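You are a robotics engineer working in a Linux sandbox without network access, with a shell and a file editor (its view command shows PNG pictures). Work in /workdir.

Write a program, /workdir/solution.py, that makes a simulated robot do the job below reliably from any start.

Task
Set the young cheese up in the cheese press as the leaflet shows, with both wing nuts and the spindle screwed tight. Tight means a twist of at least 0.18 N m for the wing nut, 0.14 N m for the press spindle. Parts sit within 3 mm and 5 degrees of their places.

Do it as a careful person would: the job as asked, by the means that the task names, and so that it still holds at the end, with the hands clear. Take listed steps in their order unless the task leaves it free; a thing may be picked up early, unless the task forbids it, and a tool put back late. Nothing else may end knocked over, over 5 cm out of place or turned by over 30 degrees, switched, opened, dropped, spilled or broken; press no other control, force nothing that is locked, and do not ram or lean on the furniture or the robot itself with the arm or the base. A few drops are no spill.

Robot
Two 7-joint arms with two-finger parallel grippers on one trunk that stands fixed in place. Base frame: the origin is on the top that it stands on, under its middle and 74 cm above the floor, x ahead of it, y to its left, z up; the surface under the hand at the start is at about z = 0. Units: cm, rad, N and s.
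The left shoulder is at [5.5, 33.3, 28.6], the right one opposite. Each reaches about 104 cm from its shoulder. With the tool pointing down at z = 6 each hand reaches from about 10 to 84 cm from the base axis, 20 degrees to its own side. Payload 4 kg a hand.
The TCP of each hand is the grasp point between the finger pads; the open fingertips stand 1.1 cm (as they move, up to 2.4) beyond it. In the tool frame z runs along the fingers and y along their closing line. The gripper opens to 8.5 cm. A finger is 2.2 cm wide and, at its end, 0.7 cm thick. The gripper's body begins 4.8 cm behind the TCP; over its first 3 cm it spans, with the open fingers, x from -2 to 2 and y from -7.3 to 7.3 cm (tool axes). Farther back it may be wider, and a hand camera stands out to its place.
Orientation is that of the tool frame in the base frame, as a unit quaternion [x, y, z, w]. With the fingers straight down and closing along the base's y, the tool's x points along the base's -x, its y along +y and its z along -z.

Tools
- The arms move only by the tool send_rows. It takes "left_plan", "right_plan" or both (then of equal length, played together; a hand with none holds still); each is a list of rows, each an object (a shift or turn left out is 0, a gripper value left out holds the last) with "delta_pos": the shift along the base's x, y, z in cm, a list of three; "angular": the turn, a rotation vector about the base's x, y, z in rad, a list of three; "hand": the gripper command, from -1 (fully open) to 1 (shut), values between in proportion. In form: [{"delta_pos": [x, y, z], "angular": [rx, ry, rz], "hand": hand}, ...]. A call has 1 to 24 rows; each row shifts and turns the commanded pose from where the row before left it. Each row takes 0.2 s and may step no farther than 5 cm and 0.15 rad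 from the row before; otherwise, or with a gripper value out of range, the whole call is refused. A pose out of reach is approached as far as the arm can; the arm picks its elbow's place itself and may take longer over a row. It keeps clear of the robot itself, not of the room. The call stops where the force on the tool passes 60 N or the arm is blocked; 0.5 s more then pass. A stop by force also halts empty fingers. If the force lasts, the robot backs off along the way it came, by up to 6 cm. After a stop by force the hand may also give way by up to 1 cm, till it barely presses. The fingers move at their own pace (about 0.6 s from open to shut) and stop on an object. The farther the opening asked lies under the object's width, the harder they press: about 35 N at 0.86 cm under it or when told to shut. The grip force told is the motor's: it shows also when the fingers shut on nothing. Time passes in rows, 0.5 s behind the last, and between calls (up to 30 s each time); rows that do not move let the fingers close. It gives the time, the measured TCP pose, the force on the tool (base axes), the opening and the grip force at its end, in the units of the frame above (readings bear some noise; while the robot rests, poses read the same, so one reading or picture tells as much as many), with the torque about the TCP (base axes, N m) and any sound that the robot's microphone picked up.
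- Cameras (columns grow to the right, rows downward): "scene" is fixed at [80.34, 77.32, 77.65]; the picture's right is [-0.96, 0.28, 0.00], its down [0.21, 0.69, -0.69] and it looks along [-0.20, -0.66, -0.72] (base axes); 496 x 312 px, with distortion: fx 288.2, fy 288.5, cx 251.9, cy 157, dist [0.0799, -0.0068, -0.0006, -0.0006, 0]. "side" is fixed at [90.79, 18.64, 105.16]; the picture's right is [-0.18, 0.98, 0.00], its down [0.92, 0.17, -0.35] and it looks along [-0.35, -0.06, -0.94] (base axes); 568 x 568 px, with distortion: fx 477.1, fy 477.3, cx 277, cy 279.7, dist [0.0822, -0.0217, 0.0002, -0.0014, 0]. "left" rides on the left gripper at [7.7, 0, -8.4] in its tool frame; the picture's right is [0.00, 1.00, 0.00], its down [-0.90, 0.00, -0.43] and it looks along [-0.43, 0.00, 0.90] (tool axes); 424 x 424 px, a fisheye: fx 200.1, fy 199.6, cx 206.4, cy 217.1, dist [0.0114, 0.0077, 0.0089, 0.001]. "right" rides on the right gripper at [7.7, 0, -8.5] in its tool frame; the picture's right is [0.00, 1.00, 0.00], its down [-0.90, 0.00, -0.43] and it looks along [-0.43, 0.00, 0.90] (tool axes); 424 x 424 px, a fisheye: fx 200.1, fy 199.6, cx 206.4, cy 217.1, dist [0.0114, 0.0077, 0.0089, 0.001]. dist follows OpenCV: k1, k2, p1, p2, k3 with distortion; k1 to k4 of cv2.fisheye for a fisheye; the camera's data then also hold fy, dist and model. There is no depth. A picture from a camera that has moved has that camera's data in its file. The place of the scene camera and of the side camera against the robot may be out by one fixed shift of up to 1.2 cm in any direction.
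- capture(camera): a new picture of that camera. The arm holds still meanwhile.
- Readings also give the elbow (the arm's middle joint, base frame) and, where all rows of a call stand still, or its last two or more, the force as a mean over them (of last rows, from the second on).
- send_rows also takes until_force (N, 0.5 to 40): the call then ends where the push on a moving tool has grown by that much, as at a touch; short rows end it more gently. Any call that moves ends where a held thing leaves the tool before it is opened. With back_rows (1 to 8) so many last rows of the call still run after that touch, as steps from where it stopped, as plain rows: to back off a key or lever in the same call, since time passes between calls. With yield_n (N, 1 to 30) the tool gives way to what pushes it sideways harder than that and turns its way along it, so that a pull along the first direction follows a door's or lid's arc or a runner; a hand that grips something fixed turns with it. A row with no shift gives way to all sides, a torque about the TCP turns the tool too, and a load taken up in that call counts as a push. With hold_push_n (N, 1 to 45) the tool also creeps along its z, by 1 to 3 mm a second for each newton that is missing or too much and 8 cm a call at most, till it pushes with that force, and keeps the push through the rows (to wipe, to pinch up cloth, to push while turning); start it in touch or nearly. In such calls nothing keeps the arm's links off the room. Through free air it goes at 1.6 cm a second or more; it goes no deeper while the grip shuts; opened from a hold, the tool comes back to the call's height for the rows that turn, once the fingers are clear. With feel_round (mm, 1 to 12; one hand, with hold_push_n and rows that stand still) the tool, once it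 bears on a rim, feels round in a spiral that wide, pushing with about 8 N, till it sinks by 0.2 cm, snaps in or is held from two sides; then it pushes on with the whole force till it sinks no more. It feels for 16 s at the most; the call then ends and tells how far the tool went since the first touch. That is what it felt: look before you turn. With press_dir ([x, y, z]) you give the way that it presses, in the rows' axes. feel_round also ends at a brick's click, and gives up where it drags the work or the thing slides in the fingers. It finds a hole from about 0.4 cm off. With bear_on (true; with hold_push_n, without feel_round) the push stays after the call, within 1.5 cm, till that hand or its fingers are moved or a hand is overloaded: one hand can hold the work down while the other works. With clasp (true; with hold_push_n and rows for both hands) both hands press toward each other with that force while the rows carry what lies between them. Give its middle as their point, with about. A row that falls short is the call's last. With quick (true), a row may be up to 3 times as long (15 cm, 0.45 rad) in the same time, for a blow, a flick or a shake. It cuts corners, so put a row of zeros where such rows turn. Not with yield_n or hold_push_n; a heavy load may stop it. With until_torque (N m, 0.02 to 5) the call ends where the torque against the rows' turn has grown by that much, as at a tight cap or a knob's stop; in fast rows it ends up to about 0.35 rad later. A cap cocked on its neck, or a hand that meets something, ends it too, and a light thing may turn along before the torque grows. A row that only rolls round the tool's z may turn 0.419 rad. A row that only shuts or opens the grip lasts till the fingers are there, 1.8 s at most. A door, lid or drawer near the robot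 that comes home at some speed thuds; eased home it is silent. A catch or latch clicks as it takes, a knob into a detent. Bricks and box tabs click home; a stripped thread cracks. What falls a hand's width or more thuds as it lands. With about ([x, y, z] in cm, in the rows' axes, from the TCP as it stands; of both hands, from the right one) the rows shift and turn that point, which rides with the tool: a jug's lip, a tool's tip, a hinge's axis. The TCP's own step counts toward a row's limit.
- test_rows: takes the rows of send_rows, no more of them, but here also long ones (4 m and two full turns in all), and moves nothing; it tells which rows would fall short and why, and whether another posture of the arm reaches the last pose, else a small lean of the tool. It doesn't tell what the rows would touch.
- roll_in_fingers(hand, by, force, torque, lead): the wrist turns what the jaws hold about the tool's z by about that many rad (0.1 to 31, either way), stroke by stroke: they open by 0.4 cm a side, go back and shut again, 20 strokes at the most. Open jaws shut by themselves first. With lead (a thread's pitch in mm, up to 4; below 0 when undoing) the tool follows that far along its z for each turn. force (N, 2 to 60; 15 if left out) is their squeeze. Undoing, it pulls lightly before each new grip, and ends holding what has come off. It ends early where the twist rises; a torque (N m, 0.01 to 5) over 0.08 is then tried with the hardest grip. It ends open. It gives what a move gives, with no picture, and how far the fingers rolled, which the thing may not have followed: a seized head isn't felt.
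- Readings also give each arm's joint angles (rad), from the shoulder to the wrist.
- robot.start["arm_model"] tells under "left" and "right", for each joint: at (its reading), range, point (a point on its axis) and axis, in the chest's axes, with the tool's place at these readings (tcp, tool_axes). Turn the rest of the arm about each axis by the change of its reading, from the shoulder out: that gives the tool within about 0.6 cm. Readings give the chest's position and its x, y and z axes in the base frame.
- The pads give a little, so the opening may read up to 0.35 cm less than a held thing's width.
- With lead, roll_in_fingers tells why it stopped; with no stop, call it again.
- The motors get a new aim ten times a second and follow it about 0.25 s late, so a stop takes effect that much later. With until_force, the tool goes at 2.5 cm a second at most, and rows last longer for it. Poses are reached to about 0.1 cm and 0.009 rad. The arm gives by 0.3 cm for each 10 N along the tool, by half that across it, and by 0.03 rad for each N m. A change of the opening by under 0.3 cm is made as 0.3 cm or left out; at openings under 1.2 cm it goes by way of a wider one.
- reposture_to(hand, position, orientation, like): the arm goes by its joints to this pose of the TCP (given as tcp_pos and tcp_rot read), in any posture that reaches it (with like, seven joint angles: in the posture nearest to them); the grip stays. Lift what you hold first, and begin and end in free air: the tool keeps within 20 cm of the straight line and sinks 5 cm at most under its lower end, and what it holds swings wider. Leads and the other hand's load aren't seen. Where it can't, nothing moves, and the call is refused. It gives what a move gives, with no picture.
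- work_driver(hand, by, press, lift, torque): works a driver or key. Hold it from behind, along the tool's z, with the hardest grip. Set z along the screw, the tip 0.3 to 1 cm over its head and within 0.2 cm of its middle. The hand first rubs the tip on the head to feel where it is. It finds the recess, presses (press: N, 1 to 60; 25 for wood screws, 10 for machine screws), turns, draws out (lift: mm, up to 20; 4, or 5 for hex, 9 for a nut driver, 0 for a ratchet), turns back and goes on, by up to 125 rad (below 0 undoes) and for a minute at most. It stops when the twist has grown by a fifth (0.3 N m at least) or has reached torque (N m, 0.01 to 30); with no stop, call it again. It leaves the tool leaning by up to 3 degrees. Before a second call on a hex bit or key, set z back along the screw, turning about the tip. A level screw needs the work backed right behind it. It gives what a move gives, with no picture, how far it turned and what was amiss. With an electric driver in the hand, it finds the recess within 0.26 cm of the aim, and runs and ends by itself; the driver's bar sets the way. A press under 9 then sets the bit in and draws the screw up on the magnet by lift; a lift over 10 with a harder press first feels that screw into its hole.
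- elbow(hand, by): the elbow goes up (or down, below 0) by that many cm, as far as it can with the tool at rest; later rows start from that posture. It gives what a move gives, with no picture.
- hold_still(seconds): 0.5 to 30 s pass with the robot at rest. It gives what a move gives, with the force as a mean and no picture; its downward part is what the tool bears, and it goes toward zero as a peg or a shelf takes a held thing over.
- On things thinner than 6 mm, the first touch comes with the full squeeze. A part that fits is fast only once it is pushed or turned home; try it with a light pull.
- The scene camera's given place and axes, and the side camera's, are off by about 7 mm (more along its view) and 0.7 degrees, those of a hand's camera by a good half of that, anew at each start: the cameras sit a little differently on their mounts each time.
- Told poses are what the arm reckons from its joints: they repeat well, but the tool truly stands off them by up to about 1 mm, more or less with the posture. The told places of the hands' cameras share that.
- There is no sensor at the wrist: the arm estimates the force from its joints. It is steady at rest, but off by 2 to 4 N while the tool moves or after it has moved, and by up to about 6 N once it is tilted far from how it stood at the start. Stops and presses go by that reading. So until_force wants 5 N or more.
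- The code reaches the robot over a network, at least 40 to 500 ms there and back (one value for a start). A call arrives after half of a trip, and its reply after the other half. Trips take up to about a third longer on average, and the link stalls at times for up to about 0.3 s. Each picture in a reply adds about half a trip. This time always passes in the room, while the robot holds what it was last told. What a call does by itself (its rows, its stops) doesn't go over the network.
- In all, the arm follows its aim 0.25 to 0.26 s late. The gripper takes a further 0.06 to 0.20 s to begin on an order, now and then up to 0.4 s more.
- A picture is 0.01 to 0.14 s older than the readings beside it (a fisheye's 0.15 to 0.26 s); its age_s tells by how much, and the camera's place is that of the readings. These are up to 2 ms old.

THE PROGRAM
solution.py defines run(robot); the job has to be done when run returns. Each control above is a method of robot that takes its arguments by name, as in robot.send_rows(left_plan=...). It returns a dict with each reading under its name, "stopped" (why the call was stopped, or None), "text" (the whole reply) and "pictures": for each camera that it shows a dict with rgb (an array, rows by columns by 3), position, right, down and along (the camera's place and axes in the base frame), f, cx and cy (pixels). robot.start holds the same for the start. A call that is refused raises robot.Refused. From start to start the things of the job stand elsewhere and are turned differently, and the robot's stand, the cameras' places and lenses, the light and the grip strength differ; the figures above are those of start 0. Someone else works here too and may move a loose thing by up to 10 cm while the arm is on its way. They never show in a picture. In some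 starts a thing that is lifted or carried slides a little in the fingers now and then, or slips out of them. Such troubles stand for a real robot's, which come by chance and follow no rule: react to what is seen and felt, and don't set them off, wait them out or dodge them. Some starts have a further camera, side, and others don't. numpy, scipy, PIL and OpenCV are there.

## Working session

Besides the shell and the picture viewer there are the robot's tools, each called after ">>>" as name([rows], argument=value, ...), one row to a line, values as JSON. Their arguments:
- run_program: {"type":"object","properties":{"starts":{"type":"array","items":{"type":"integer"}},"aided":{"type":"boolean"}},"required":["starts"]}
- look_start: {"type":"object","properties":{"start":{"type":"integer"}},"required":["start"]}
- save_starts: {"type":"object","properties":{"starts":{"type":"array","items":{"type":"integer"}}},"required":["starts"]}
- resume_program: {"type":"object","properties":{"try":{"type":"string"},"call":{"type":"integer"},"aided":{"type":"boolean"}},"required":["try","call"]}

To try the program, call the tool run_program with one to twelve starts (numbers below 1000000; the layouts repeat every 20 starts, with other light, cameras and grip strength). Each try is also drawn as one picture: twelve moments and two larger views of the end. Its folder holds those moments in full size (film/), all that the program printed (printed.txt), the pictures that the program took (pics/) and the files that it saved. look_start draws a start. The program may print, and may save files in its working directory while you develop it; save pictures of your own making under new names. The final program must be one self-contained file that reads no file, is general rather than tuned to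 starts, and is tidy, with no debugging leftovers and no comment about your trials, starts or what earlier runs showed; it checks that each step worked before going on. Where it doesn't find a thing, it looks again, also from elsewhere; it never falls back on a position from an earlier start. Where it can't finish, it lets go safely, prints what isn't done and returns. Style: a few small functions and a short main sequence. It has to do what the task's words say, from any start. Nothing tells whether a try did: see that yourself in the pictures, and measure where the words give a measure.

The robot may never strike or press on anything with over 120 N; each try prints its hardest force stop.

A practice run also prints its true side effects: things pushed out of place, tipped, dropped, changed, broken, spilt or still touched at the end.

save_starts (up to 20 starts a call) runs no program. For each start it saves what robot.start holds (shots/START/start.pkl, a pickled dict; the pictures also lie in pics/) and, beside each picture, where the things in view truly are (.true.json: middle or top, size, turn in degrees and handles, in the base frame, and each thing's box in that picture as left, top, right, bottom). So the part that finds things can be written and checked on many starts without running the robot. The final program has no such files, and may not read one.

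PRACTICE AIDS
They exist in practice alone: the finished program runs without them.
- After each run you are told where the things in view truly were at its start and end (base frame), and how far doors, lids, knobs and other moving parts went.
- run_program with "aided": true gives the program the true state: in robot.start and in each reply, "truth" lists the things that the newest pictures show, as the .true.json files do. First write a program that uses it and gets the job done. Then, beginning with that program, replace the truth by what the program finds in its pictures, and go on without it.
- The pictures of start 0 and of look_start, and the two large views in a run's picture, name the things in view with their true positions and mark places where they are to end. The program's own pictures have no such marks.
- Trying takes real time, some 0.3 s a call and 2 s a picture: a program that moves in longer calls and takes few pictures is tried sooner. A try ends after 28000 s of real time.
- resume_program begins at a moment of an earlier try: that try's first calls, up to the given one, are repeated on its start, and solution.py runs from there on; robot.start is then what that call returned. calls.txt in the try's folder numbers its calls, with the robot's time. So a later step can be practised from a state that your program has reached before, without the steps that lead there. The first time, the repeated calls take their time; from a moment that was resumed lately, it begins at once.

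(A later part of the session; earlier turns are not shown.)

```bash
cd /workdir; python3 -c "
import json,glob,pickle
for i in range(20):
    s=pickle.load(open(f'shots/{i}/start.pkl','rb'))
    print('== start',i, list(s['pictures']), 'L',s['left_tcp_pos'],s['left_tcp_rot'],'R',s['right_tcp_pos'],s['right_tcp_rot'], s['chest position'])
    seen={}
    for f in sorted(glob.glob(f'shots/{i}/pics/*.true.json')):
        for t in json.load(open(f))['things']:
            seen[(t['name'],tuple(t['centre']))]=t
    for k,t in sorted(seen.items()):
        print('   ',t['name'].ljust(22),t['centre'],t['size'],t['yaw'],t['tilt'],t['foot_top_z'], {a:b for a,b in t.items() if a not in ('name','centre','size','yaw','tilt','foot_top_z','box')} or '')
"
```

```text
== start 0 ['scene', 'right', 'left', 'side'] L [42.07, 34.41, 28.28] [0.0, 1.0, 0.0, 0.0] R [49.88, -33.5, 24.43] [0.0, 1.0, 0.0, 0.0] [-0.02, -0.01, 28.59]
    cheese mould           [69.7, -11.5, 3.3] [5.8, 5.8, 5.6] -109.0 11 [-0.1, 6.7] 
    cheese press           [44.3, 12.9, 7.5] [18.4, 12.0, 15.0] -97.0 0 [0.0, 15.0] 
    cheese press leaflet   [24.8, 7.6, 13.3] [42.0, 19.3, 26.5] 92.0 0 [0.0, 26.5] 
    crossbar               [61.4, 37.6, 1.6] [16.8, 3.2, 1.6] -86.0 0 [0.8, 2.4] 
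    draining disc          [60.3, -13.8, 2.0] [5.8, 5.8, 0.8] 86.0 0 [1.6, 2.4] 
    mould parts board      [52.4, -19.3, 0.8] [26.0, 29.6, 1.6] 86.0 0 [0.0, 1.6] 
    press spindle          [47.5, 46.1, 3.3] [5.0, 5.0, 7.7] -72.0 90 [0.8, 5.8] 
    spindle parts board    [52.1, 39.6, 1.9] [26.0, 29.6, 3.8] 87.0 0 [0.0, 3.8] 
    wing nut               [52.9, 29.5, 1.9] [4.0, 1.8, 2.1] 43.0 0 [0.8, 2.9] 
    wing nut               [58.3, 52.0, 1.9] [4.0, 1.8, 2.1] -108.0 0 [0.8, 2.9] 
    wooden follower        [40.5, -23.0, 2.8] [4.9, 4.9, 3.9] 67.0 0 [0.8, 4.7] 
    young cheese           [48.6, -9.5, 3.0] [4.8, 4.8, 4.4] -32.0 0 [0.8, 5.2] 
== start 1 ['scene', 'right', 'left', 'side'] L [50.04, 32.25, 33.81] [0.0, 1.0, 0.0, 0.0] R [37.27, -5.13, 31.81] [0.0, 1.0, -0.001, 0.001] [0.01, 0.0, 28.59]
    cheese mould           [59.3, -16.9, 3.6] [5.8, 5.8, 5.6] -80.0 0 [0.8, 6.4] 
    cheese press           [44.2, 12.2, 7.5] [18.4, 12.0, 15.0] 16.0 0 [0.0, 15.0] 
    cheese press leaflet   [20.0, 2.7, 13.3] [42.0, 19.3, 26.5] 89.0 0 [0.0, 26.5] 
    crossbar               [59.6, 43.0, 1.6] [16.8, 3.2, 1.6] 70.0 0 [0.8, 2.4] 
    draining disc          [55.0, -9.3, 2.0] [5.8, 5.8, 0.8] 98.0 0 [1.6, 2.4] 
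    mould parts board      [48.3, -16.2, 0.8] [26.0, 29.6, 1.6] 98.0 0 [0.0, 1.6] 
    press spindle          [44.1, 46.4, 3.3] [5.0, 5.0, 7.7] 14.0 90 [0.8, 5.8] 
    spindle parts board    [49.0, 38.5, 1.9] [26.0, 29.6, 3.8] 90.0 0 [0.0, 3.8] 
    wing nut               [44.0, 28.4, 1.9] [4.0, 1.8, 2.1] -123.0 0 [0.8, 2.9] 
    wing nut               [49.9, 52.4, 1.1] [4.0, 1.8, 2.1] 29.0 0 [0.0, 2.1] 
    wooden follower        [50.0, -27.2, 2.8] [4.9, 4.9, 3.9] -166.0 0 [0.8, 4.7] 
    young cheese           [43.4, -18.7, 3.0] [4.8, 4.8, 4.4] 17.0 0 [0.8, 5.2] 
== start 2 ['scene', 'right', 'left', 'side'] L [44.45, 11.72, 25.79] [0.0, 1.0, 0.0, 0.0] R [49.79, -21.88, 28.99] [0.0, 1.0, 0.0, 0.001] [-0.01, 0.01, 28.6]
    cheese mould           [65.1, -45.9, 3.6] [5.8, 5.8, 5.6] -12.0 0 [0.8, 6.4] 
    cheese press           [44.0, -1.7, 7.5] [18.4, 12.0, 15.0] 82.0 0 [0.0, 15.0] 
    cheese press leaflet   [25.0, -6.0, 13.3] [42.0, 19.3, 26.5] 90.0 0 [0.0, 26.5] 
    crossbar               [63.6, 32.5, 1.6] [16.8, 3.2, 1.6] -126.0 0 [0.8, 2.4] 
    draining disc          [59.5, -27.7, 2.0] [5.8, 5.8, 0.8] 94.0 0 [1.6, 2.4] 
    mould parts board      [52.5, -34.2, 0.8] [26.0, 29.6, 1.6] 94.0 0 [0.0, 1.6] 
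    press spindle          [47.2, 31.7, 3.3] [5.0, 5.0, 7.7] 52.0 90 [0.8, 5.8] 
    spindle parts board    [54.0, 23.5, 1.9] [26.0, 29.6, 3.8] 90.0 0 [0.0, 3.8] 
    wing nut               [45.9, 14.7, 1.9] [4.0, 1.8, 2.1] -154.0 0 [0.8, 2.9] 
    wing nut               [48.8, 39.6, 0.8] [4.0, 1.8, 2.1] 22.0 128 [-0.5, 2.2] 
    wooden follower        [54.8, -38.7, 2.8] [4.9, 4.9, 3.9] -8.0 0 [0.8, 4.7] 
    young cheese           [45.5, -31.9, 3.0] [4.8, 4.8, 4.4] 143.0 0 [0.8, 5.2] 
== start 3 ['scene', 'right', 'left', 'side'] L [53.5, 9.42, 26.98] [0.0, 1.0, 0.0, 0.0] R [41.21, -20.45, 34.2] [0.001, 1.0, 0.0, 0.0] [0.01, 0.0, 28.6]
    cheese mould           [66.5, -43.8, 3.6] [5.8, 5.8, 5.6] 168.0 0 [0.8, 6.4] 
    cheese press           [49.7, -3.6, 7.5] [18.4, 12.0, 15.0] -46.0 0 [0.0, 15.0] 
    cheese press leaflet   [27.0, -10.1, 13.3] [42.0, 19.3, 26.5] 89.0 0 [0.0, 26.5] 
    crossbar               [64.9, 33.1, 1.6] [16.8, 3.2, 1.6] -109.0 0 [0.8, 2.4] 
    draining disc          [61.5, -29.5, 2.0] [5.8, 5.8, 0.8] 90.0 0 [1.6, 2.4] 
    mould parts board      [54.0, -35.5, 0.8] [26.0, 29.6, 1.6] 90.0 0 [0.0, 1.6] 
    press spindle          [45.9, 24.3, 4.7] [5.0, 5.0, 7.7] 93.0 0 [0.8, 8.5] 
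    spindle parts board    [54.4, 24.8, 1.9] [26.0, 29.6, 3.8] 93.0 0 [0.0, 3.8] 
    wing nut               [51.2, 17.2, 1.9] [4.0, 1.8, 2.1] 12.0 0 [0.8, 2.9] 
    wing nut               [52.0, 25.9, 1.9] [4.0, 1.8, 2.1] -120.0 0 [0.8, 2.9] 
    wooden follower        [41.8, -41.7, 2.8] [4.9, 4.9, 3.9] -18.0 0 [0.8, 4.7] 
    young cheese           [48.2, -20.4, 2.6] [4.8, 4.8, 4.4] -107.0 12 [-0.2, 5.4] 
== start 4 ['scene', 'right', 'left', 'side'] L [43.4, 15.33, 31.3] [-0.001, 1.0, -0.001, 0.002] R [44.38, -12.1, 29.1] [0.0, 1.0, 0.0, 0.0] [-0.01, -0.0, 28.59]
    cheese mould           [60.4, -35.4, 3.6] [5.8, 5.8, 5.6] -88.0 0 [0.8, 6.4] 
    cheese press           [39.2, -2.7, 7.5] [18.4, 12.0, 15.0] 92.0 0 [0.0, 15.0] 
    cheese press leaflet   [19.7, 1.2, 13.3] [42.0, 19.3, 26.5] 91.0 0 [0.0, 26.5] 
    crossbar               [50.2, 34.5, 1.6] [16.8, 3.2, 1.6] -179.0 0 [0.8, 2.4] 
    draining disc          [56.1, -27.1, 2.0] [5.8, 5.8, 0.8] 87.0 0 [1.6, 2.4] 
    mould parts board      [48.2, -32.7, 0.8] [26.0, 29.6, 1.6] 87.0 0 [0.0, 1.6] 
    press spindle          [40.5, 28.5, 4.7] [5.0, 5.0, 7.7] 90.0 0 [0.8, 8.5] 
    spindle parts board    [49.0, 28.5, 1.9] [26.0, 29.6, 3.8] 90.0 0 [0.0, 3.8] 
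    wing nut               [47.5, 13.0, 0.8] [4.0, 1.8, 2.1] 26.0 128 [-0.5, 2.2] 
    wing nut               [52.2, 44.2, 0.8] [4.0, 1.8, 2.1] 179.0 128 [-0.5, 2.2] 
    wooden follower        [35.6, -20.3, 2.8] [4.9, 4.9, 3.9] -154.0 0 [0.8, 4.7] 
    young cheese           [51.3, -18.9, 2.8] [4.8, 4.8, 4.4] -110.0 20 [-0.3, 5.9] 
== start 5 ['scene', 'right', 'left', 'side'] L [48.31, 24.84, 29.2] [0.0, 1.0, 0.0, 0.0] R [44.23, -12.71, 30.52] [0.0, 1.0, 0.001, 0.0] [0.0, 0.01, 28.58]
    cheese mould           [62.4, -36.6, 3.3] [5.8, 5.8, 5.6] -66.0 12 [-0.2, 6.9] 
    cheese press           [44.4, 1.2, 7.5] [18.4, 12.0, 15.0] 167.0 0 [0.0, 15.0] 
    cheese press leaflet   [19.7, -0.8, 13.3] [42.0, 19.3, 26.5] 93.0 0 [0.0, 26.5] 
    crossbar               [55.5, 47.2, 1.6] [16.8, 3.2, 1.6] 101.0 0 [0.8, 2.4] 
    draining disc          [56.3, -18.1, 2.0] [5.8, 5.8, 0.8] 88.0 0 [1.6, 2.4] 
    mould parts board      [48.6, -23.9, 0.8] [26.0, 29.6, 1.6] 88.0 0 [0.0, 1.6] 
    press spindle          [41.3, 38.4, 3.3] [5.0, 5.0, 7.7] 167.0 90 [0.8, 5.8] 
    spindle parts board    [48.9, 34.4, 1.9] [26.0, 29.6, 3.8] 91.0 0 [0.0, 3.8] 
    wing nut               [49.2, 18.3, 1.1] [4.0, 1.8, 2.1] 2.0 0 [0.0, 2.1] 
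    wing nut               [50.1, 43.1, 1.9] [4.0, 1.8, 2.1] 98.0 0 [0.8, 2.9] 
    wooden follower        [56.0, -26.4, 2.8] [4.9, 4.9, 3.9] 61.0 0 [0.8, 4.7] 
    young cheese           [46.2, -15.0, 3.0] [4.8, 4.8, 4.4] -36.0 0 [0.8, 5.2] 
== start 6 ['scene', 'right', 'left', 'side'] L [42.72, 17.17, 26.51] [-0.001, 1.0, -0.001, 0.001] R [46.71, -27.86, 29.16] [0.0, 1.0, 0.0, 0.0] [0.0, 0.0, 28.57]
    cheese mould           [67.3, -39.8, 3.6] [5.8, 5.8, 5.6] -160.0 0 [0.8, 6.4] 
    cheese press           [44.1, -7.4, 7.5] [18.4, 12.0, 15.0] 77.0 0 [0.0, 15.0] 
    cheese press leaflet   [25.0, -6.0, 13.3] [42.0, 19.3, 26.5] 90.0 0 [0.0, 26.5] 
    crossbar               [64.8, 23.9, 1.6] [16.8, 3.2, 1.6] 89.0 0 [0.8, 2.4] 
    draining disc          [60.8, -28.2, 2.0] [5.8, 5.8, 0.8] 103.0 0 [1.6, 2.4] 
    mould parts board      [54.9, -35.8, 0.8] [26.0, 29.6, 1.6] 103.0 0 [0.0, 1.6] 
    press spindle          [53.7, 31.4, 3.3] [5.0, 5.0, 7.7] 40.0 90 [0.8, 5.8] 
    spindle parts board    [55.3, 24.0, 1.9] [26.0, 29.6, 3.8] 89.0 0 [0.0, 3.8] 
    wing nut               [51.0, 12.8, 1.9] [4.0, 1.8, 2.1] 66.0 0 [0.8, 2.9] 
    wing nut               [52.2, 37.0, 1.9] [4.0, 1.8, 2.1] -16.0 0 [0.8, 2.9] 
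    wooden follower        [51.9, -40.8, 2.8] [4.9, 4.9, 3.9] 50.0 0 [0.8, 4.7] 
    young cheese           [58.9, -37.2, 3.0] [4.8, 4.8, 4.4] -175.0 0 [0.8, 5.2] 
== start 7 ['scene', 'right', 'left', 'side'] L [40.28, 22.07, 28.96] [0.003, 1.0, 0.002, 0.003] R [49.91, -33.55, 24.45] [0.0, 1.0, 0.0, 0.001] [-0.0, 0.01, 28.59]
    cheese mould           [32.6, -36.0, 3.3] [5.8, 5.8, 5.6] -111.0 12 [-0.2, 6.9] 
    cheese press           [45.5, 1.7, 7.5] [18.4, 12.0, 15.0] 146.0 0 [0.0, 15.0] 
    cheese press leaflet   [19.9, 6.2, 13.3] [42.0, 19.3, 26.5] 90.0 0 [0.0, 26.5] 
    crossbar               [48.5, 41.3, 1.6] [16.8, 3.2, 1.6] 175.0 0 [0.8, 2.4] 
    draining disc          [56.5, -24.5, 2.0] [5.8, 5.8, 0.8] 90.0 0 [1.6, 2.4] 
    mould parts board      [49.0, -30.5, 0.8] [26.0, 29.6, 1.6] 90.0 0 [0.0, 1.6] 
    press spindle          [47.8, 35.5, 3.3] [5.0, 5.0, 7.7] 86.0 90 [0.8, 5.8] 
    spindle parts board    [51.8, 29.3, 1.9] [26.0, 29.6, 3.8] 84.0 0 [0.0, 3.8] 
    wing nut               [50.6, 16.4, 1.9] [4.0, 1.8, 2.1] 47.0 0 [0.8, 2.9] 
    wing nut               [58.9, 35.4, 1.9] [4.0, 1.8, 2.1] -162.0 0 [0.8, 2.9] 
    wooden follower        [34.2, -16.7, 2.6] [4.9, 4.9, 3.9] -12.0 19 [-0.2, 5.4] 
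    young cheese           [45.9, -15.0, 2.5] [4.8, 4.8, 4.4] 1.0 10 [-0.1, 5.1] 
== start 8 ['scene', 'right', 'left', 'side'] L [42.9, 16.55, 28.4] [0.001, 1.0, 0.001, 0.0] R [42.73, -17.06, 28.72] [0.001, 1.0, -0.001, 0.001] [0.01, -0.02, 28.58]
    cheese mould           [66.8, -37.9, 3.6] [5.8, 5.8, 5.6] -124.0 0 [0.8, 6.4] 
    cheese press           [49.9, -3.1, 7.5] [18.4, 12.0, 15.0] 108.0 0 [0.0, 15.0] 
    cheese press leaflet   [27.4, 6.7, 13.3] [42.0, 19.3, 26.5] 89.0 0 [0.0, 26.5] 
    crossbar               [51.8, 39.9, 1.6] [16.8, 3.2, 1.6] -170.0 0 [0.8, 2.4] 
    draining disc          [60.1, -24.8, 2.0] [5.8, 5.8, 0.8] 90.0 0 [1.6, 2.4] 
    mould parts board      [52.6, -30.9, 0.8] [26.0, 29.6, 1.6] 90.0 0 [0.0, 1.6] 
    press spindle          [45.7, 31.0, 3.3] [5.0, 5.0, 7.7] 156.0 90 [0.8, 5.8] 
    spindle parts board    [54.0, 29.0, 1.9] [26.0, 29.6, 3.8] 91.0 0 [0.0, 3.8] 
    wing nut               [52.7, 12.6, 1.1] [4.0, 1.8, 2.1] -21.0 0 [0.0, 2.1] 
    wing nut               [54.3, 27.8, 1.9] [4.0, 1.8, 2.1] 0.0 0 [0.8, 2.9] 
    wooden follower        [49.6, -33.9, 2.8] [4.9, 4.9, 3.9] -103.0 0 [0.8, 4.7] 
    young cheese           [53.0, -20.2, 3.0] [4.8, 4.8, 4.4] -3.0 0 [0.8, 5.2] 
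== start 9 ['scene', 'right', 'left', 'side'] L [46.89, 27.48, 28.48] [0.0, 1.0, 0.0, 0.001] R [36.85, -7.66, 32.11] [0.0, 1.0, 0.0, 0.0] [-0.02, -0.01, 28.58]
    cheese mould           [38.7, -22.1, 3.6] [5.8, 5.8, 5.6] -175.0 0 [0.8, 6.4] 
    cheese press           [51.7, -0.9, 7.5] [18.4, 12.0, 15.0] -7.0 0 [0.0, 15.0] 
    cheese press leaflet   [25.0, 4.0, 13.3] [42.0, 19.3, 26.5] 90.0 0 [0.0, 26.5] 
    crossbar               [63.7, 37.6, 1.6] [16.8, 3.2, 1.6] -94.0 0 [0.8, 2.4] 
    draining disc          [59.5, -18.1, 2.0] [5.8, 5.8, 0.8] 102.0 0 [1.6, 2.4] 
    mould parts board      [53.4, -25.5, 0.8] [26.0, 29.6, 1.6] 102.0 0 [0.0, 1.6] 
    press spindle          [47.0, 42.7, 3.3] [5.0, 5.0, 7.7] 154.0 90 [0.8, 5.8] 
    spindle parts board    [52.9, 34.0, 1.9] [26.0, 29.6, 3.8] 94.0 0 [0.0, 3.8] 
    wing nut               [53.7, 44.6, 1.9] [4.0, 1.8, 2.1] -94.0 0 [0.8, 2.9] 
    wing nut               [58.1, 24.1, 1.9] [4.0, 1.8, 2.1] -28.0 0 [0.8, 2.9] 
    wooden follower        [59.1, -30.9, 2.8] [4.9, 4.9, 3.9] 139.0 0 [0.8, 4.7] 
    young cheese           [53.2, -20.4, 3.0] [4.8, 4.8, 4.4] 13.0 0 [0.8, 5.2] 
== start 10 ['scene', 'right', 'left', 'side'] L [43.76, 14.11, 32.51] [0.0, 1.0, 0.0, 0.0] R [48.66, -24.17, 32.1] [-0.001, 1.0, 0.0, 0.0] [0.01, 0.01, 28.59]
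    cheese mould           [49.2, -34.6, 3.6] [5.8, 5.8, 5.6] -73.0 0 [0.8, 6.4] 
    cheese press           [50.5, -3.1, 7.5] [18.4, 12.0, 15.0] 15.0 0 [0.0, 15.0] 
    cheese press leaflet   [25.1, 8.2, 13.3] [42.0, 19.3, 26.5] 85.0 0 [0.0, 26.5] 
    crossbar               [62.5, 30.5, 1.6] [16.8, 3.2, 1.6] -69.0 0 [0.8, 2.4] 
    draining disc          [60.8, -25.8, 2.0] [5.8, 5.8, 0.8] 87.0 0 [1.6, 2.4] 
    mould parts board      [52.9, -31.4, 0.8] [26.0, 29.6, 1.6] 87.0 0 [0.0, 1.6] 
    press spindle          [47.2, 38.6, 3.3] [5.0, 5.0, 7.7] 87.0 90 [0.8, 5.8] 
    spindle parts board    [54.0, 28.5, 1.9] [26.0, 29.6, 3.8] 90.0 0 [0.0, 3.8] 
    wing nut               [53.2, 42.7, 1.3] [4.0, 1.8, 2.1] -123.0 48 [-1.0, 3.7] 
    wing nut               [53.3, 10.4, 1.1] [4.0, 1.8, 2.1] 107.0 0 [0.0, 2.1] 
    wooden follower        [42.8, -42.4, 2.8] [4.9, 4.9, 3.9] 72.0 0 [0.8, 4.7] 
    young cheese           [44.3, -23.9, 3.0] [4.8, 4.8, 4.4] -137.0 0 [0.8, 5.2] 
== start 11 ['scene', 'right', 'left', 'side'] L [48.07, 25.37, 25.86] [-0.001, 1.0, 0.0, 0.0] R [43.93, -13.69, 30.74] [0.0, 1.0, 0.0, 0.001] [-0.0, -0.02, 28.57]
    cheese mould           [44.0, -39.8, 3.4] [5.8, 5.8, 5.6] 69.0 13 [-0.2, 6.9] 
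    cheese press           [45.7, 4.1, 7.5] [18.4, 12.0, 15.0] 86.0 0 [0.0, 15.0] 
    cheese press leaflet   [19.6, 4.5, 13.3] [42.0, 19.3, 26.5] 93.0 0 [0.0, 26.5] 
    crossbar               [58.1, 41.0, 1.6] [16.8, 3.2, 1.6] 65.0 0 [0.8, 2.4] 
    draining disc          [56.5, -19.5, 2.0] [5.8, 5.8, 0.8] 90.0 0 [1.6, 2.4] 
    mould parts board      [49.0, -25.5, 0.8] [26.0, 29.6, 1.6] 90.0 0 [0.0, 1.6] 
    press spindle          [36.6, 50.1, 3.9] [5.0, 5.0, 7.7] 113.0 180 [0.0, 7.7] 
    spindle parts board    [47.6, 33.9, 1.9] [26.0, 29.6, 3.8] 91.0 0 [0.0, 3.8] 
    wing nut               [45.9, 43.6, 1.9] [4.0, 1.8, 2.1] 134.0 0 [0.8, 2.9] 
    wing nut               [53.8, 18.1, 1.1] [4.0, 1.8, 2.1] 164.0 0 [0.0, 2.1] 
    wooden follower        [38.0, -28.3, 2.8] [4.9, 4.9, 3.9] -75.0 0 [0.8, 4.7] 
    young cheese           [40.9, -11.3, 2.7] [4.8, 4.8, 4.4] 135.0 18 [-0.4, 5.9] 
== start 12 ['scene', 'right', 'left', 'side'] L [47.18, 27.14, 35.73] [-0.001, 1.0, 0.0, 0.001] R [43.06, -16.14, 28.57] [-0.001, 1.0, 0.0, 0.0] [0.0, 0.0, 28.58]
    cheese mould           [40.9, -22.5, 3.6] [5.8, 5.8, 5.6] 54.0 0 [0.8, 6.4] 
    cheese press           [49.1, -2.4, 7.5] [18.4, 12.0, 15.0] -8.0 0 [0.0, 15.0] 
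    cheese press leaflet   [24.8, 0.4, 13.3] [42.0, 19.3, 26.5] 89.0 0 [0.0, 26.5] 
    crossbar               [63.4, 27.6, 1.6] [16.8, 3.2, 1.6] 91.0 0 [0.8, 2.4] 
    draining disc          [60.3, -22.1, 2.0] [5.8, 5.8, 0.8] 92.0 0 [1.6, 2.4] 
    mould parts board      [53.0, -28.4, 0.8] [26.0, 29.6, 1.6] 92.0 0 [0.0, 1.6] 
    press spindle          [48.9, 35.1, 3.3] [5.0, 5.0, 7.7] 107.0 90 [0.8, 5.8] 
    spindle parts board    [53.9, 27.4, 1.9] [26.0, 29.6, 3.8] 91.0 0 [0.0, 3.8] 
    wing nut               [56.4, 38.3, 1.9] [4.0, 1.8, 2.1] -174.0 0 [0.8, 2.9] 
    wing nut               [58.4, 20.3, 1.9] [4.0, 1.8, 2.1] -1.0 0 [0.8, 2.9] 
    wooden follower        [39.3, -34.2, 2.8] [4.9, 4.9, 3.9] 46.0 0 [0.8, 4.7] 
    young cheese           [44.2, -14.7, 2.8] [4.8, 4.8, 4.4] 123.0 20 [-0.4, 6.0] 
== start 13 ['scene', 'right', 'left', 'side'] L [41.89, 18.92, 33.6] [0.0, 1.0, 0.0, 0.0] R [43.08, -16.07, 26.6] [-0.001, 1.0, 0.0, 0.0] [-0.01, -0.01, 28.58]
    cheese mould           [65.3, -36.1, 3.6] [5.8, 5.8, 5.6] 20.0 0 [0.8, 6.4] 
    cheese press           [48.1, 0.8, 7.5] [18.4, 12.0, 15.0] -30.0 0 [0.0, 15.0] 
    cheese press leaflet   [25.0, -1.0, 13.3] [42.0, 19.3, 26.5] 90.0 0 [0.0, 26.5] 
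    crossbar               [63.1, 32.5, 1.6] [16.8, 3.2, 1.6] 86.0 0 [0.8, 2.4] 
    draining disc          [58.8, -25.7, 2.0] [5.8, 5.8, 0.8] 93.0 0 [1.6, 2.4] 
    mould parts board      [51.7, -32.2, 0.8] [26.0, 29.6, 1.6] 93.0 0 [0.0, 1.6] 
    press spindle          [47.6, 33.9, 3.3] [5.0, 5.0, 7.7] -68.0 90 [0.8, 5.8] 
    spindle parts board    [52.9, 27.9, 1.9] [26.0, 29.6, 3.8] 89.0 0 [0.0, 3.8] 
    wing nut               [49.1, 42.3, 1.1] [4.0, 1.8, 2.1] -90.0 2 [0.0, 2.2] 
    wing nut               [50.9, 17.7, 1.9] [4.0, 1.8, 2.1] 4.0 0 [0.8, 2.9] 
    wooden follower        [53.7, -36.5, 2.8] [4.9, 4.9, 3.9] -100.0 0 [0.8, 4.7] 
    young cheese           [43.5, -32.5, 3.0] [4.8, 4.8, 4.4] -89.0 0 [0.8, 5.2] 
== start 14 ['scene', 'right', 'left', 'side'] L [42.74, 17.0, 33.5] [-0.001, 1.0, 0.0, 0.001] R [47.81, -25.83, 33.99] [0.0, 1.0, 0.0, 0.001] [0.02, -0.01, 28.59]
    cheese mould           [37.4, -36.4, 3.3] [5.8, 5.8, 5.6] -162.0 11 [-0.1, 6.8] 
    cheese press           [51.7, -2.3, 7.5] [18.4, 12.0, 15.0] 178.0 0 [0.0, 15.0] 
    cheese press leaflet   [25.0, 11.5, 13.3] [42.0, 19.3, 26.5] 85.0 0 [0.0, 26.5] 
    crossbar               [64.7, 33.4, 1.6] [16.8, 3.2, 1.6] 124.0 0 [0.8, 2.4] 
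    draining disc          [61.5, -24.5, 2.0] [5.8, 5.8, 0.8] 90.0 0 [1.6, 2.4] 
    mould parts board      [54.0, -30.5, 0.8] [26.0, 29.6, 1.6] 90.0 0 [0.0, 1.6] 
    press spindle          [50.4, 40.3, 3.3] [5.0, 5.0, 7.7] 51.0 90 [0.8, 5.8] 
    spindle parts board    [54.0, 28.5, 1.9] [26.0, 29.6, 3.8] 90.0 0 [0.0, 3.8] 
    wing nut               [47.7, 9.5, 1.1] [4.0, 1.8, 2.1] 164.0 0 [0.0, 2.1] 
    wing nut               [51.7, 31.0, 1.9] [4.0, 1.8, 2.1] -31.0 0 [0.8, 2.9] 
    wooden follower        [48.5, -40.1, 2.8] [4.9, 4.9, 3.9] 39.0 0 [0.8, 4.7] 
    young cheese           [44.1, -24.1, 3.0] [4.8, 4.8, 4.4] -152.0 0 [0.8, 5.2] 
== start 15 ['scene', 'right', 'left', 'side'] L [44.78, 10.34, 27.35] [0.0, 1.0, 0.0, 0.0] R [47.15, -27.08, 30.62] [0.0, 1.0, 0.0, 0.0] [0.01, 0.01, 28.57]
    cheese mould           [55.2, -42.3, 3.6] [5.8, 5.8, 5.6] -49.0 0 [0.8, 6.4] 
    cheese press           [43.7, -5.8, 7.5] [18.4, 12.0, 15.0] 83.0 0 [0.0, 15.0] 
    cheese press leaflet   [19.8, -6.8, 13.3] [42.0, 19.3, 26.5] 91.0 0 [0.0, 26.5] 
    crossbar               [58.7, 27.1, 1.6] [16.8, 3.2, 1.6] -84.0 0 [0.8, 2.4] 
    draining disc          [56.1, -26.6, 2.0] [5.8, 5.8, 0.8] 85.0 0 [1.6, 2.4] 
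    mould parts board      [48.1, -31.9, 0.8] [26.0, 29.6, 1.6] 85.0 0 [0.0, 1.6] 
    press spindle          [51.9, 22.3, 3.3] [5.0, 5.0, 7.7] 69.0 90 [0.8, 5.8] 
    spindle parts board    [49.0, 23.5, 1.9] [26.0, 29.6, 3.8] 90.0 0 [0.0, 3.8] 
    wing nut               [44.8, 8.3, 1.1] [4.0, 1.8, 2.1] -49.0 0 [0.0, 2.1] 
    wing nut               [49.5, 34.5, 1.9] [4.0, 1.8, 2.1] 106.0 0 [0.8, 2.9] 
    wooden follower        [40.4, -42.1, 2.8] [4.9, 4.9, 3.9] 177.0 0 [0.8, 4.7] 
    young cheese           [47.0, -34.0, 3.0] [4.8, 4.8, 4.4] 166.0 0 [0.8, 5.2] 
== start 16 ['scene', 'right', 'left', 'side'] L [43.17, 15.84, 28.58] [0.0, 1.0, 0.0, 0.0] R [40.7, -21.39, 35.04] [0.0, 1.0, 0.0, 0.0] [-0.02, -0.0, 28.59]
    cheese mould           [37.5, -31.7, 3.3] [5.8, 5.8, 5.6] -1.0 11 [0.0, 6.7] 
    cheese press           [48.3, -3.0, 7.5] [18.4, 12.0, 15.0] 86.0 0 [0.0, 15.0] 
    cheese press leaflet   [25.2, 2.0, 13.3] [42.0, 19.3, 26.5] 83.0 0 [0.0, 26.5] 
    crossbar               [64.6, 30.1, 1.6] [16.8, 3.2, 1.6] 92.0 0 [0.8, 2.4] 
    draining disc          [61.3, -24.2, 2.0] [5.8, 5.8, 0.8] 92.0 0 [1.6, 2.4] 
    mould parts board      [54.0, -30.5, 0.8] [26.0, 29.6, 1.6] 92.0 0 [0.0, 1.6] 
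    press spindle          [58.9, 33.0, 3.3] [5.0, 5.0, 7.7] -68.0 90 [0.8, 5.8] 
    spindle parts board    [55.1, 29.7, 1.9] [26.0, 29.6, 3.8] 92.0 0 [0.0, 3.8] 
    wing nut               [50.5, 39.4, 1.9] [4.0, 1.8, 2.1] -55.0 0 [0.8, 2.9] 
    wing nut               [56.3, 18.2, 1.9] [4.0, 1.8, 2.1] 34.0 0 [0.8, 2.9] 
    wooden follower        [55.8, -41.7, 2.8] [4.9, 4.9, 3.9] 1.0 0 [0.8, 4.7] 
    young cheese           [52.1, -23.2, 3.0] [4.8, 4.8, 4.4] 64.0 0 [0.8, 5.2] 
== start 17 ['scene', 'right', 'left', 'side'] L [48.73, 24.03, 25.27] [0.0, 1.0, 0.0, 0.0] R [47.19, -26.97, 30.9] [0.0, 1.0, 0.0, 0.0] [-0.0, -0.01, 28.59]
    cheese mould           [67.4, -44.6, 3.3] [5.8, 5.8, 5.6] 9.0 11 [-0.1, 6.7] 
    cheese press           [48.9, -3.5, 7.5] [18.4, 12.0, 15.0] -62.0 0 [0.0, 15.0] 
    cheese press leaflet   [24.8, -1.5, 13.3] [42.0, 19.3, 26.5] 83.0 0 [0.0, 26.5] 
    crossbar               [62.3, 41.1, 1.6] [16.8, 3.2, 1.6] 76.0 0 [0.8, 2.4] 
    draining disc          [61.5, -24.5, 2.0] [5.8, 5.8, 0.8] 90.0 0 [1.6, 2.4] 
    mould parts board      [54.0, -30.5, 0.8] [26.0, 29.6, 1.6] 90.0 0 [0.0, 1.6] 
    press spindle          [45.2, 35.2, 3.3] [5.0, 5.0, 7.7] -92.0 90 [0.8, 5.8] 
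    spindle parts board    [54.0, 28.5, 1.9] [26.0, 29.6, 3.8] 90.0 0 [0.0, 3.8] 
    wing nut               [46.3, 44.1, 0.8] [4.0, 1.8, 2.1] 14.0 128 [-0.5, 2.2] 
    wing nut               [49.3, 10.6, 1.1] [4.0, 1.8, 2.1] -6.0 0 [0.0, 2.1] 
    wooden follower        [40.5, -38.4, 2.8] [4.9, 4.9, 3.9] -21.0 0 [0.8, 4.7] 
    young cheese           [50.9, -22.0, 3.0] [4.8, 4.8, 4.4] 48.0 0 [0.8, 5.2] 
== start 18 ['scene', 'right', 'left', 'side'] L [48.85, 23.89, 32.42] [-0.001, 1.0, 0.001, 0.0] R [49.35, -22.78, 31.48] [0.0, 1.0, 0.0, 0.001] [-0.01, -0.01, 28.58]
    cheese mould           [54.6, -34.7, 3.6] [5.8, 5.8, 5.6] -166.0 0 [0.8, 6.4] 
    cheese press           [51.7, -0.4, 7.5] [18.4, 12.0, 15.0] 168.0 0 [0.0, 15.0] 
    cheese press leaflet   [25.0, -1.0, 13.3] [42.0, 19.3, 26.5] 90.0 0 [0.0, 26.5] 
    crossbar               [62.9, 32.1, 1.6] [16.8, 3.2, 1.6] -109.0 0 [0.8, 2.4] 
    draining disc          [59.4, -21.8, 2.0] [5.8, 5.8, 0.8] 97.0 0 [1.6, 2.4] 
    mould parts board      [52.6, -28.6, 0.8] [26.0, 29.6, 1.6] 97.0 0 [0.0, 1.6] 
    press spindle          [52.4, 30.5, 3.3] [5.0, 5.0, 7.7] 94.0 90 [0.8, 5.8] 
    spindle parts board    [54.0, 28.5, 1.9] [26.0, 29.6, 3.8] 90.0 0 [0.0, 3.8] 
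    wing nut               [47.9, 40.9, 1.9] [4.0, 1.8, 2.1] -25.0 0 [0.8, 2.9] 
    wing nut               [53.7, 12.9, 1.1] [4.0, 1.8, 2.1] 162.0 0 [0.0, 2.1] 
    wooden follower        [51.9, -43.1, 2.5] [4.9, 4.9, 3.9] 86.0 15 [-0.2, 5.1] 
    young cheese           [49.3, -24.5, 3.0] [4.8, 4.8, 4.4] 92.0 0 [0.8, 5.2] 
== start 19 ['scene', 'right', 'left', 'side'] L [43.91, 13.57, 28.98] [0.0, 1.0, 0.0, 0.0] R [46.72, -27.77, 33.69] [0.0, 1.0, -0.001, 0.0] [-0.0, -0.0, 28.57]
    cheese mould           [34.9, -21.4, 3.3] [5.8, 5.8, 5.6] -104.0 10 [-0.2, 6.7] 
    cheese press           [45.4, -3.6, 7.5] [18.4, 12.0, 15.0] -1.0 0 [0.0, 15.0] 
    cheese press leaflet   [19.8, -6.6, 13.3] [42.0, 19.3, 26.5] 92.0 0 [0.0, 26.5] 
    crossbar               [59.8, 35.8, 1.6] [16.8, 3.2, 1.6] -105.0 0 [0.8, 2.4] 
    draining disc          [56.5, -29.5, 2.0] [5.8, 5.8, 0.8] 90.0 0 [1.6, 2.4] 
    mould parts board      [49.0, -35.5, 0.8] [26.0, 29.6, 1.6] 90.0 0 [0.0, 1.6] 
    press spindle          [45.8, 27.8, 3.3] [5.0, 5.0, 7.7] 89.0 90 [0.8, 5.8] 
    spindle parts board    [50.0, 25.3, 1.9] [26.0, 29.6, 3.8] 92.0 0 [0.0, 3.8] 
    wing nut               [40.7, 35.0, 1.9] [4.0, 1.8, 2.1] 12.0 0 [0.8, 2.9] 
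    wing nut               [42.7, 18.7, 1.9] [4.0, 1.8, 2.1] -139.0 0 [0.8, 2.9] 
    wooden follower        [51.0, -44.9, 2.8] [4.9, 4.9, 3.9] 133.0 0 [0.8, 4.7] 
    young cheese           [46.5, -25.6, 3.0] [4.8, 4.8, 4.4] -57.0 0 [0.8, 5.2] 
```

```bash
cd /workdir; mkdir -p tmp; python3 -c "
import cv2,pickle,numpy as np
s=pickle.load(open('shots/0/start.pkl','rb'))
im=s['pictures']['side']['rgb'][:,:,::-1]
c=im[60:230,175:395]
cv2.imwrite('tmp/leaf.png',cv2.resize(c,None,fx=6,fy=6,interpolation=cv2.INTER_CUBIC))
c=im[180:390,60:470]
cv2.imwrite('tmp/parts.png',cv2.resize(c,None,fx=3.5,fy=3.5,interpolation=cv2.INTER_CUBIC))
ims=[]
for i in range(20):
    s=pickle.load(open(f'shots/{i}/start.pkl','rb'))
    im=s['pictures']['side']['rgb'][:,:,::-1]
    print(i,{k:(p['rgb'].shape,p['position'].tolist(),p['f']) for k,p in s['pictures'].items()})
    ims.append(cv2.resize(im,(480,480),interpolation=cv2.INTER_AREA))
for k in range(2):
    rows=[np.hstack(ims[k*10+j*4:k*10+j*4+4] if j<2 else ims[k*10+8:k*10+10]+[np.zeros_like(ims[0])]*2) for j in range(3)]
    cv2.imwrite(f'tmp/side{k}.png',np.vstack(rows))
"
```

```text
0 {'scene': ((312, 496, 3), [80.34, 77.32, 77.65], 288.2), 'right': ((424, 424, 3), [42.21, -33.58, 32.97], 200.1), 'left': ((424, 424, 3), [34.41, 34.31, 36.78], 200.1), 'side': ((568, 568, 3), [90.79, 18.64, 105.16], 477.1)}
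1 {'scene': ((312, 496, 3), [95.64, 52.25, 88.8], 347.0), 'right': ((424, 424, 3), [29.56, -5.07, 40.33], 200.1), 'left': ((424, 424, 3), [42.36, 32.36, 42.27], 200.1), 'side': ((568, 568, 3), [75.33, -10.19, 103.6], 530.7)}
2 {'scene': ((312, 496, 3), [93.48, 53.7, 86.52], 311.8), 'right': ((424, 424, 3), [42.05, -21.88, 37.47], 200.1), 'left': ((424, 424, 3), [36.71, 11.65, 34.25], 200.1), 'side': ((568, 568, 3), [70.49, -10.9, 112.31], 468.4)}
3 {'scene': ((312, 496, 3), [102.14, 54.19, 82.55], 308.7), 'right': ((424, 424, 3), [33.57, -20.42, 42.72], 200.1), 'left': ((424, 424, 3), [45.89, 9.52, 35.43], 200.1), 'side': ((568, 568, 3), [109.06, -2.51, 139.42], 650.2)}
4 {'scene': ((312, 496, 3), [117.3, -66.32, 105.2], 412.2), 'right': ((424, 424, 3), [36.75, -12.07, 37.66], 200.1), 'left': ((424, 424, 3), [35.77, 15.41, 39.77], 200.1), 'side': ((568, 568, 3), [87.04, 16.9, 104.12], 459.3)}
5 {'scene': ((312, 496, 3), [99.91, -60.93, 69.2], 344.1), 'right': ((424, 424, 3), [36.58, -12.67, 39.07], 200.1), 'left': ((424, 424, 3), [40.76, 24.92, 37.69], 200.1), 'side': ((568, 568, 3), [79.37, 18.19, 110.55], 458.5)}
6 {'scene': ((312, 496, 3), [96.02, -51.67, 88.02], 272.9), 'right': ((424, 424, 3), [38.96, -27.87, 37.68], 200.1), 'left': ((424, 424, 3), [34.93, 17.13, 34.98], 200.1), 'side': ((568, 568, 3), [88.48, 13.92, 104.41], 452.3)}
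7 {'scene': ((312, 496, 3), [87.8, 49.83, 84.6], 296.9), 'right': ((424, 424, 3), [42.23, -33.58, 32.97], 200.1), 'left': ((424, 424, 3), [32.63, 22.0, 37.42], 200.1), 'side': ((568, 568, 3), [72.97, -4.65, 105.31], 475.1)}
8 {'scene': ((312, 496, 3), [113.29, 66.09, 63.8], 401.0), 'right': ((424, 424, 3), [35.02, -17.04, 37.22], 200.1), 'left': ((424, 424, 3), [35.28, 16.51, 36.57], 200.1), 'side': ((568, 568, 3), [82.6, 0.76, 110.44], 463.2)}
9 {'scene': ((312, 496, 3), [99.67, -51.26, 74.21], 332.5), 'right': ((424, 424, 3), [29.22, -7.69, 40.64], 200.1), 'left': ((424, 424, 3), [39.3, 27.44, 36.94], 200.1), 'side': ((568, 568, 3), [83.19, 11.03, 104.92], 441.1)}
10 {'scene': ((312, 496, 3), [130.97, 73.03, 87.62], 412.2), 'right': ((424, 424, 3), [40.92, -24.18, 40.63], 200.1), 'left': ((424, 424, 3), [35.99, 14.08, 41.0], 200.1), 'side': ((568, 568, 3), [82.76, 5.3, 105.52], 438.7)}
11 {'scene': ((312, 496, 3), [87.53, 79.6, 64.68], 335.1), 'right': ((424, 424, 3), [36.2, -13.67, 39.26], 200.1), 'left': ((424, 424, 3), [40.32, 25.48, 34.33], 200.1), 'side': ((568, 568, 3), [93.14, -9.67, 141.26], 606.9)}
12 {'scene': ((312, 496, 3), [75.86, -58.98, 77.01], 325.5), 'right': ((424, 424, 3), [35.3, -16.18, 37.11], 200.1), 'left': ((424, 424, 3), [39.38, 27.08, 44.21], 200.1), 'side': ((568, 568, 3), [81.58, 15.69, 99.46], 528.6)}
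13 {'scene': ((312, 496, 3), [93.37, 61.47, 80.75], 322.4), 'right': ((424, 424, 3), [35.4, -16.13, 35.15], 200.1), 'left': ((424, 424, 3), [34.19, 18.8, 42.09], 200.1), 'side': ((568, 568, 3), [89.05, 6.94, 105.84], 431.9)}
14 {'scene': ((312, 496, 3), [80.46, -47.6, 90.53], 263.8), 'right': ((424, 424, 3), [40.07, -25.84, 42.54], 200.1), 'left': ((424, 424, 3), [34.91, 16.97, 42.0], 200.1), 'side': ((568, 568, 3), [54.14, 19.97, 106.88], 450.1)}
15 {'scene': ((312, 496, 3), [98.38, -65.54, 66.57], 369.0), 'right': ((424, 424, 3), [39.45, -27.05, 39.14], 200.1), 'left': ((424, 424, 3), [37.03, 10.38, 35.8], 200.1), 'side': ((568, 568, 3), [87.62, -3.11, 101.22], 477.2)}
16 {'scene': ((312, 496, 3), [102.67, 64.06, 65.79], 341.5), 'right': ((424, 424, 3), [32.94, -21.4, 43.59], 200.1), 'left': ((424, 424, 3), [35.38, 15.8, 37.07], 200.1), 'side': ((568, 568, 3), [69.59, 10.13, 109.7], 454.0)}
17 {'scene': ((312, 496, 3), [123.27, 61.9, 121.81], 412.2), 'right': ((424, 424, 3), [39.5, -26.91, 39.4], 200.1), 'left': ((424, 424, 3), [41.03, 24.14, 33.74], 200.1), 'side': ((568, 568, 3), [91.01, -3.25, 113.95], 435.3)}
18 {'scene': ((312, 496, 3), [95.1, -53.99, 84.04], 326.2), 'right': ((424, 424, 3), [41.63, -22.83, 40.04], 200.1), 'left': ((424, 424, 3), [41.08, 23.77, 40.9], 200.1), 'side': ((568, 568, 3), [93.84, -10.62, 139.84], 705.3)}
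19 {'scene': ((312, 496, 3), [86.83, 67.37, 69.95], 297.7), 'right': ((424, 424, 3), [39.1, -27.76, 42.21], 200.1), 'left': ((424, 424, 3), [36.33, 13.57, 37.46], 200.1), 'side': ((568, 568, 3), [84.18, -1.55, 106.16], 455.8)}
```

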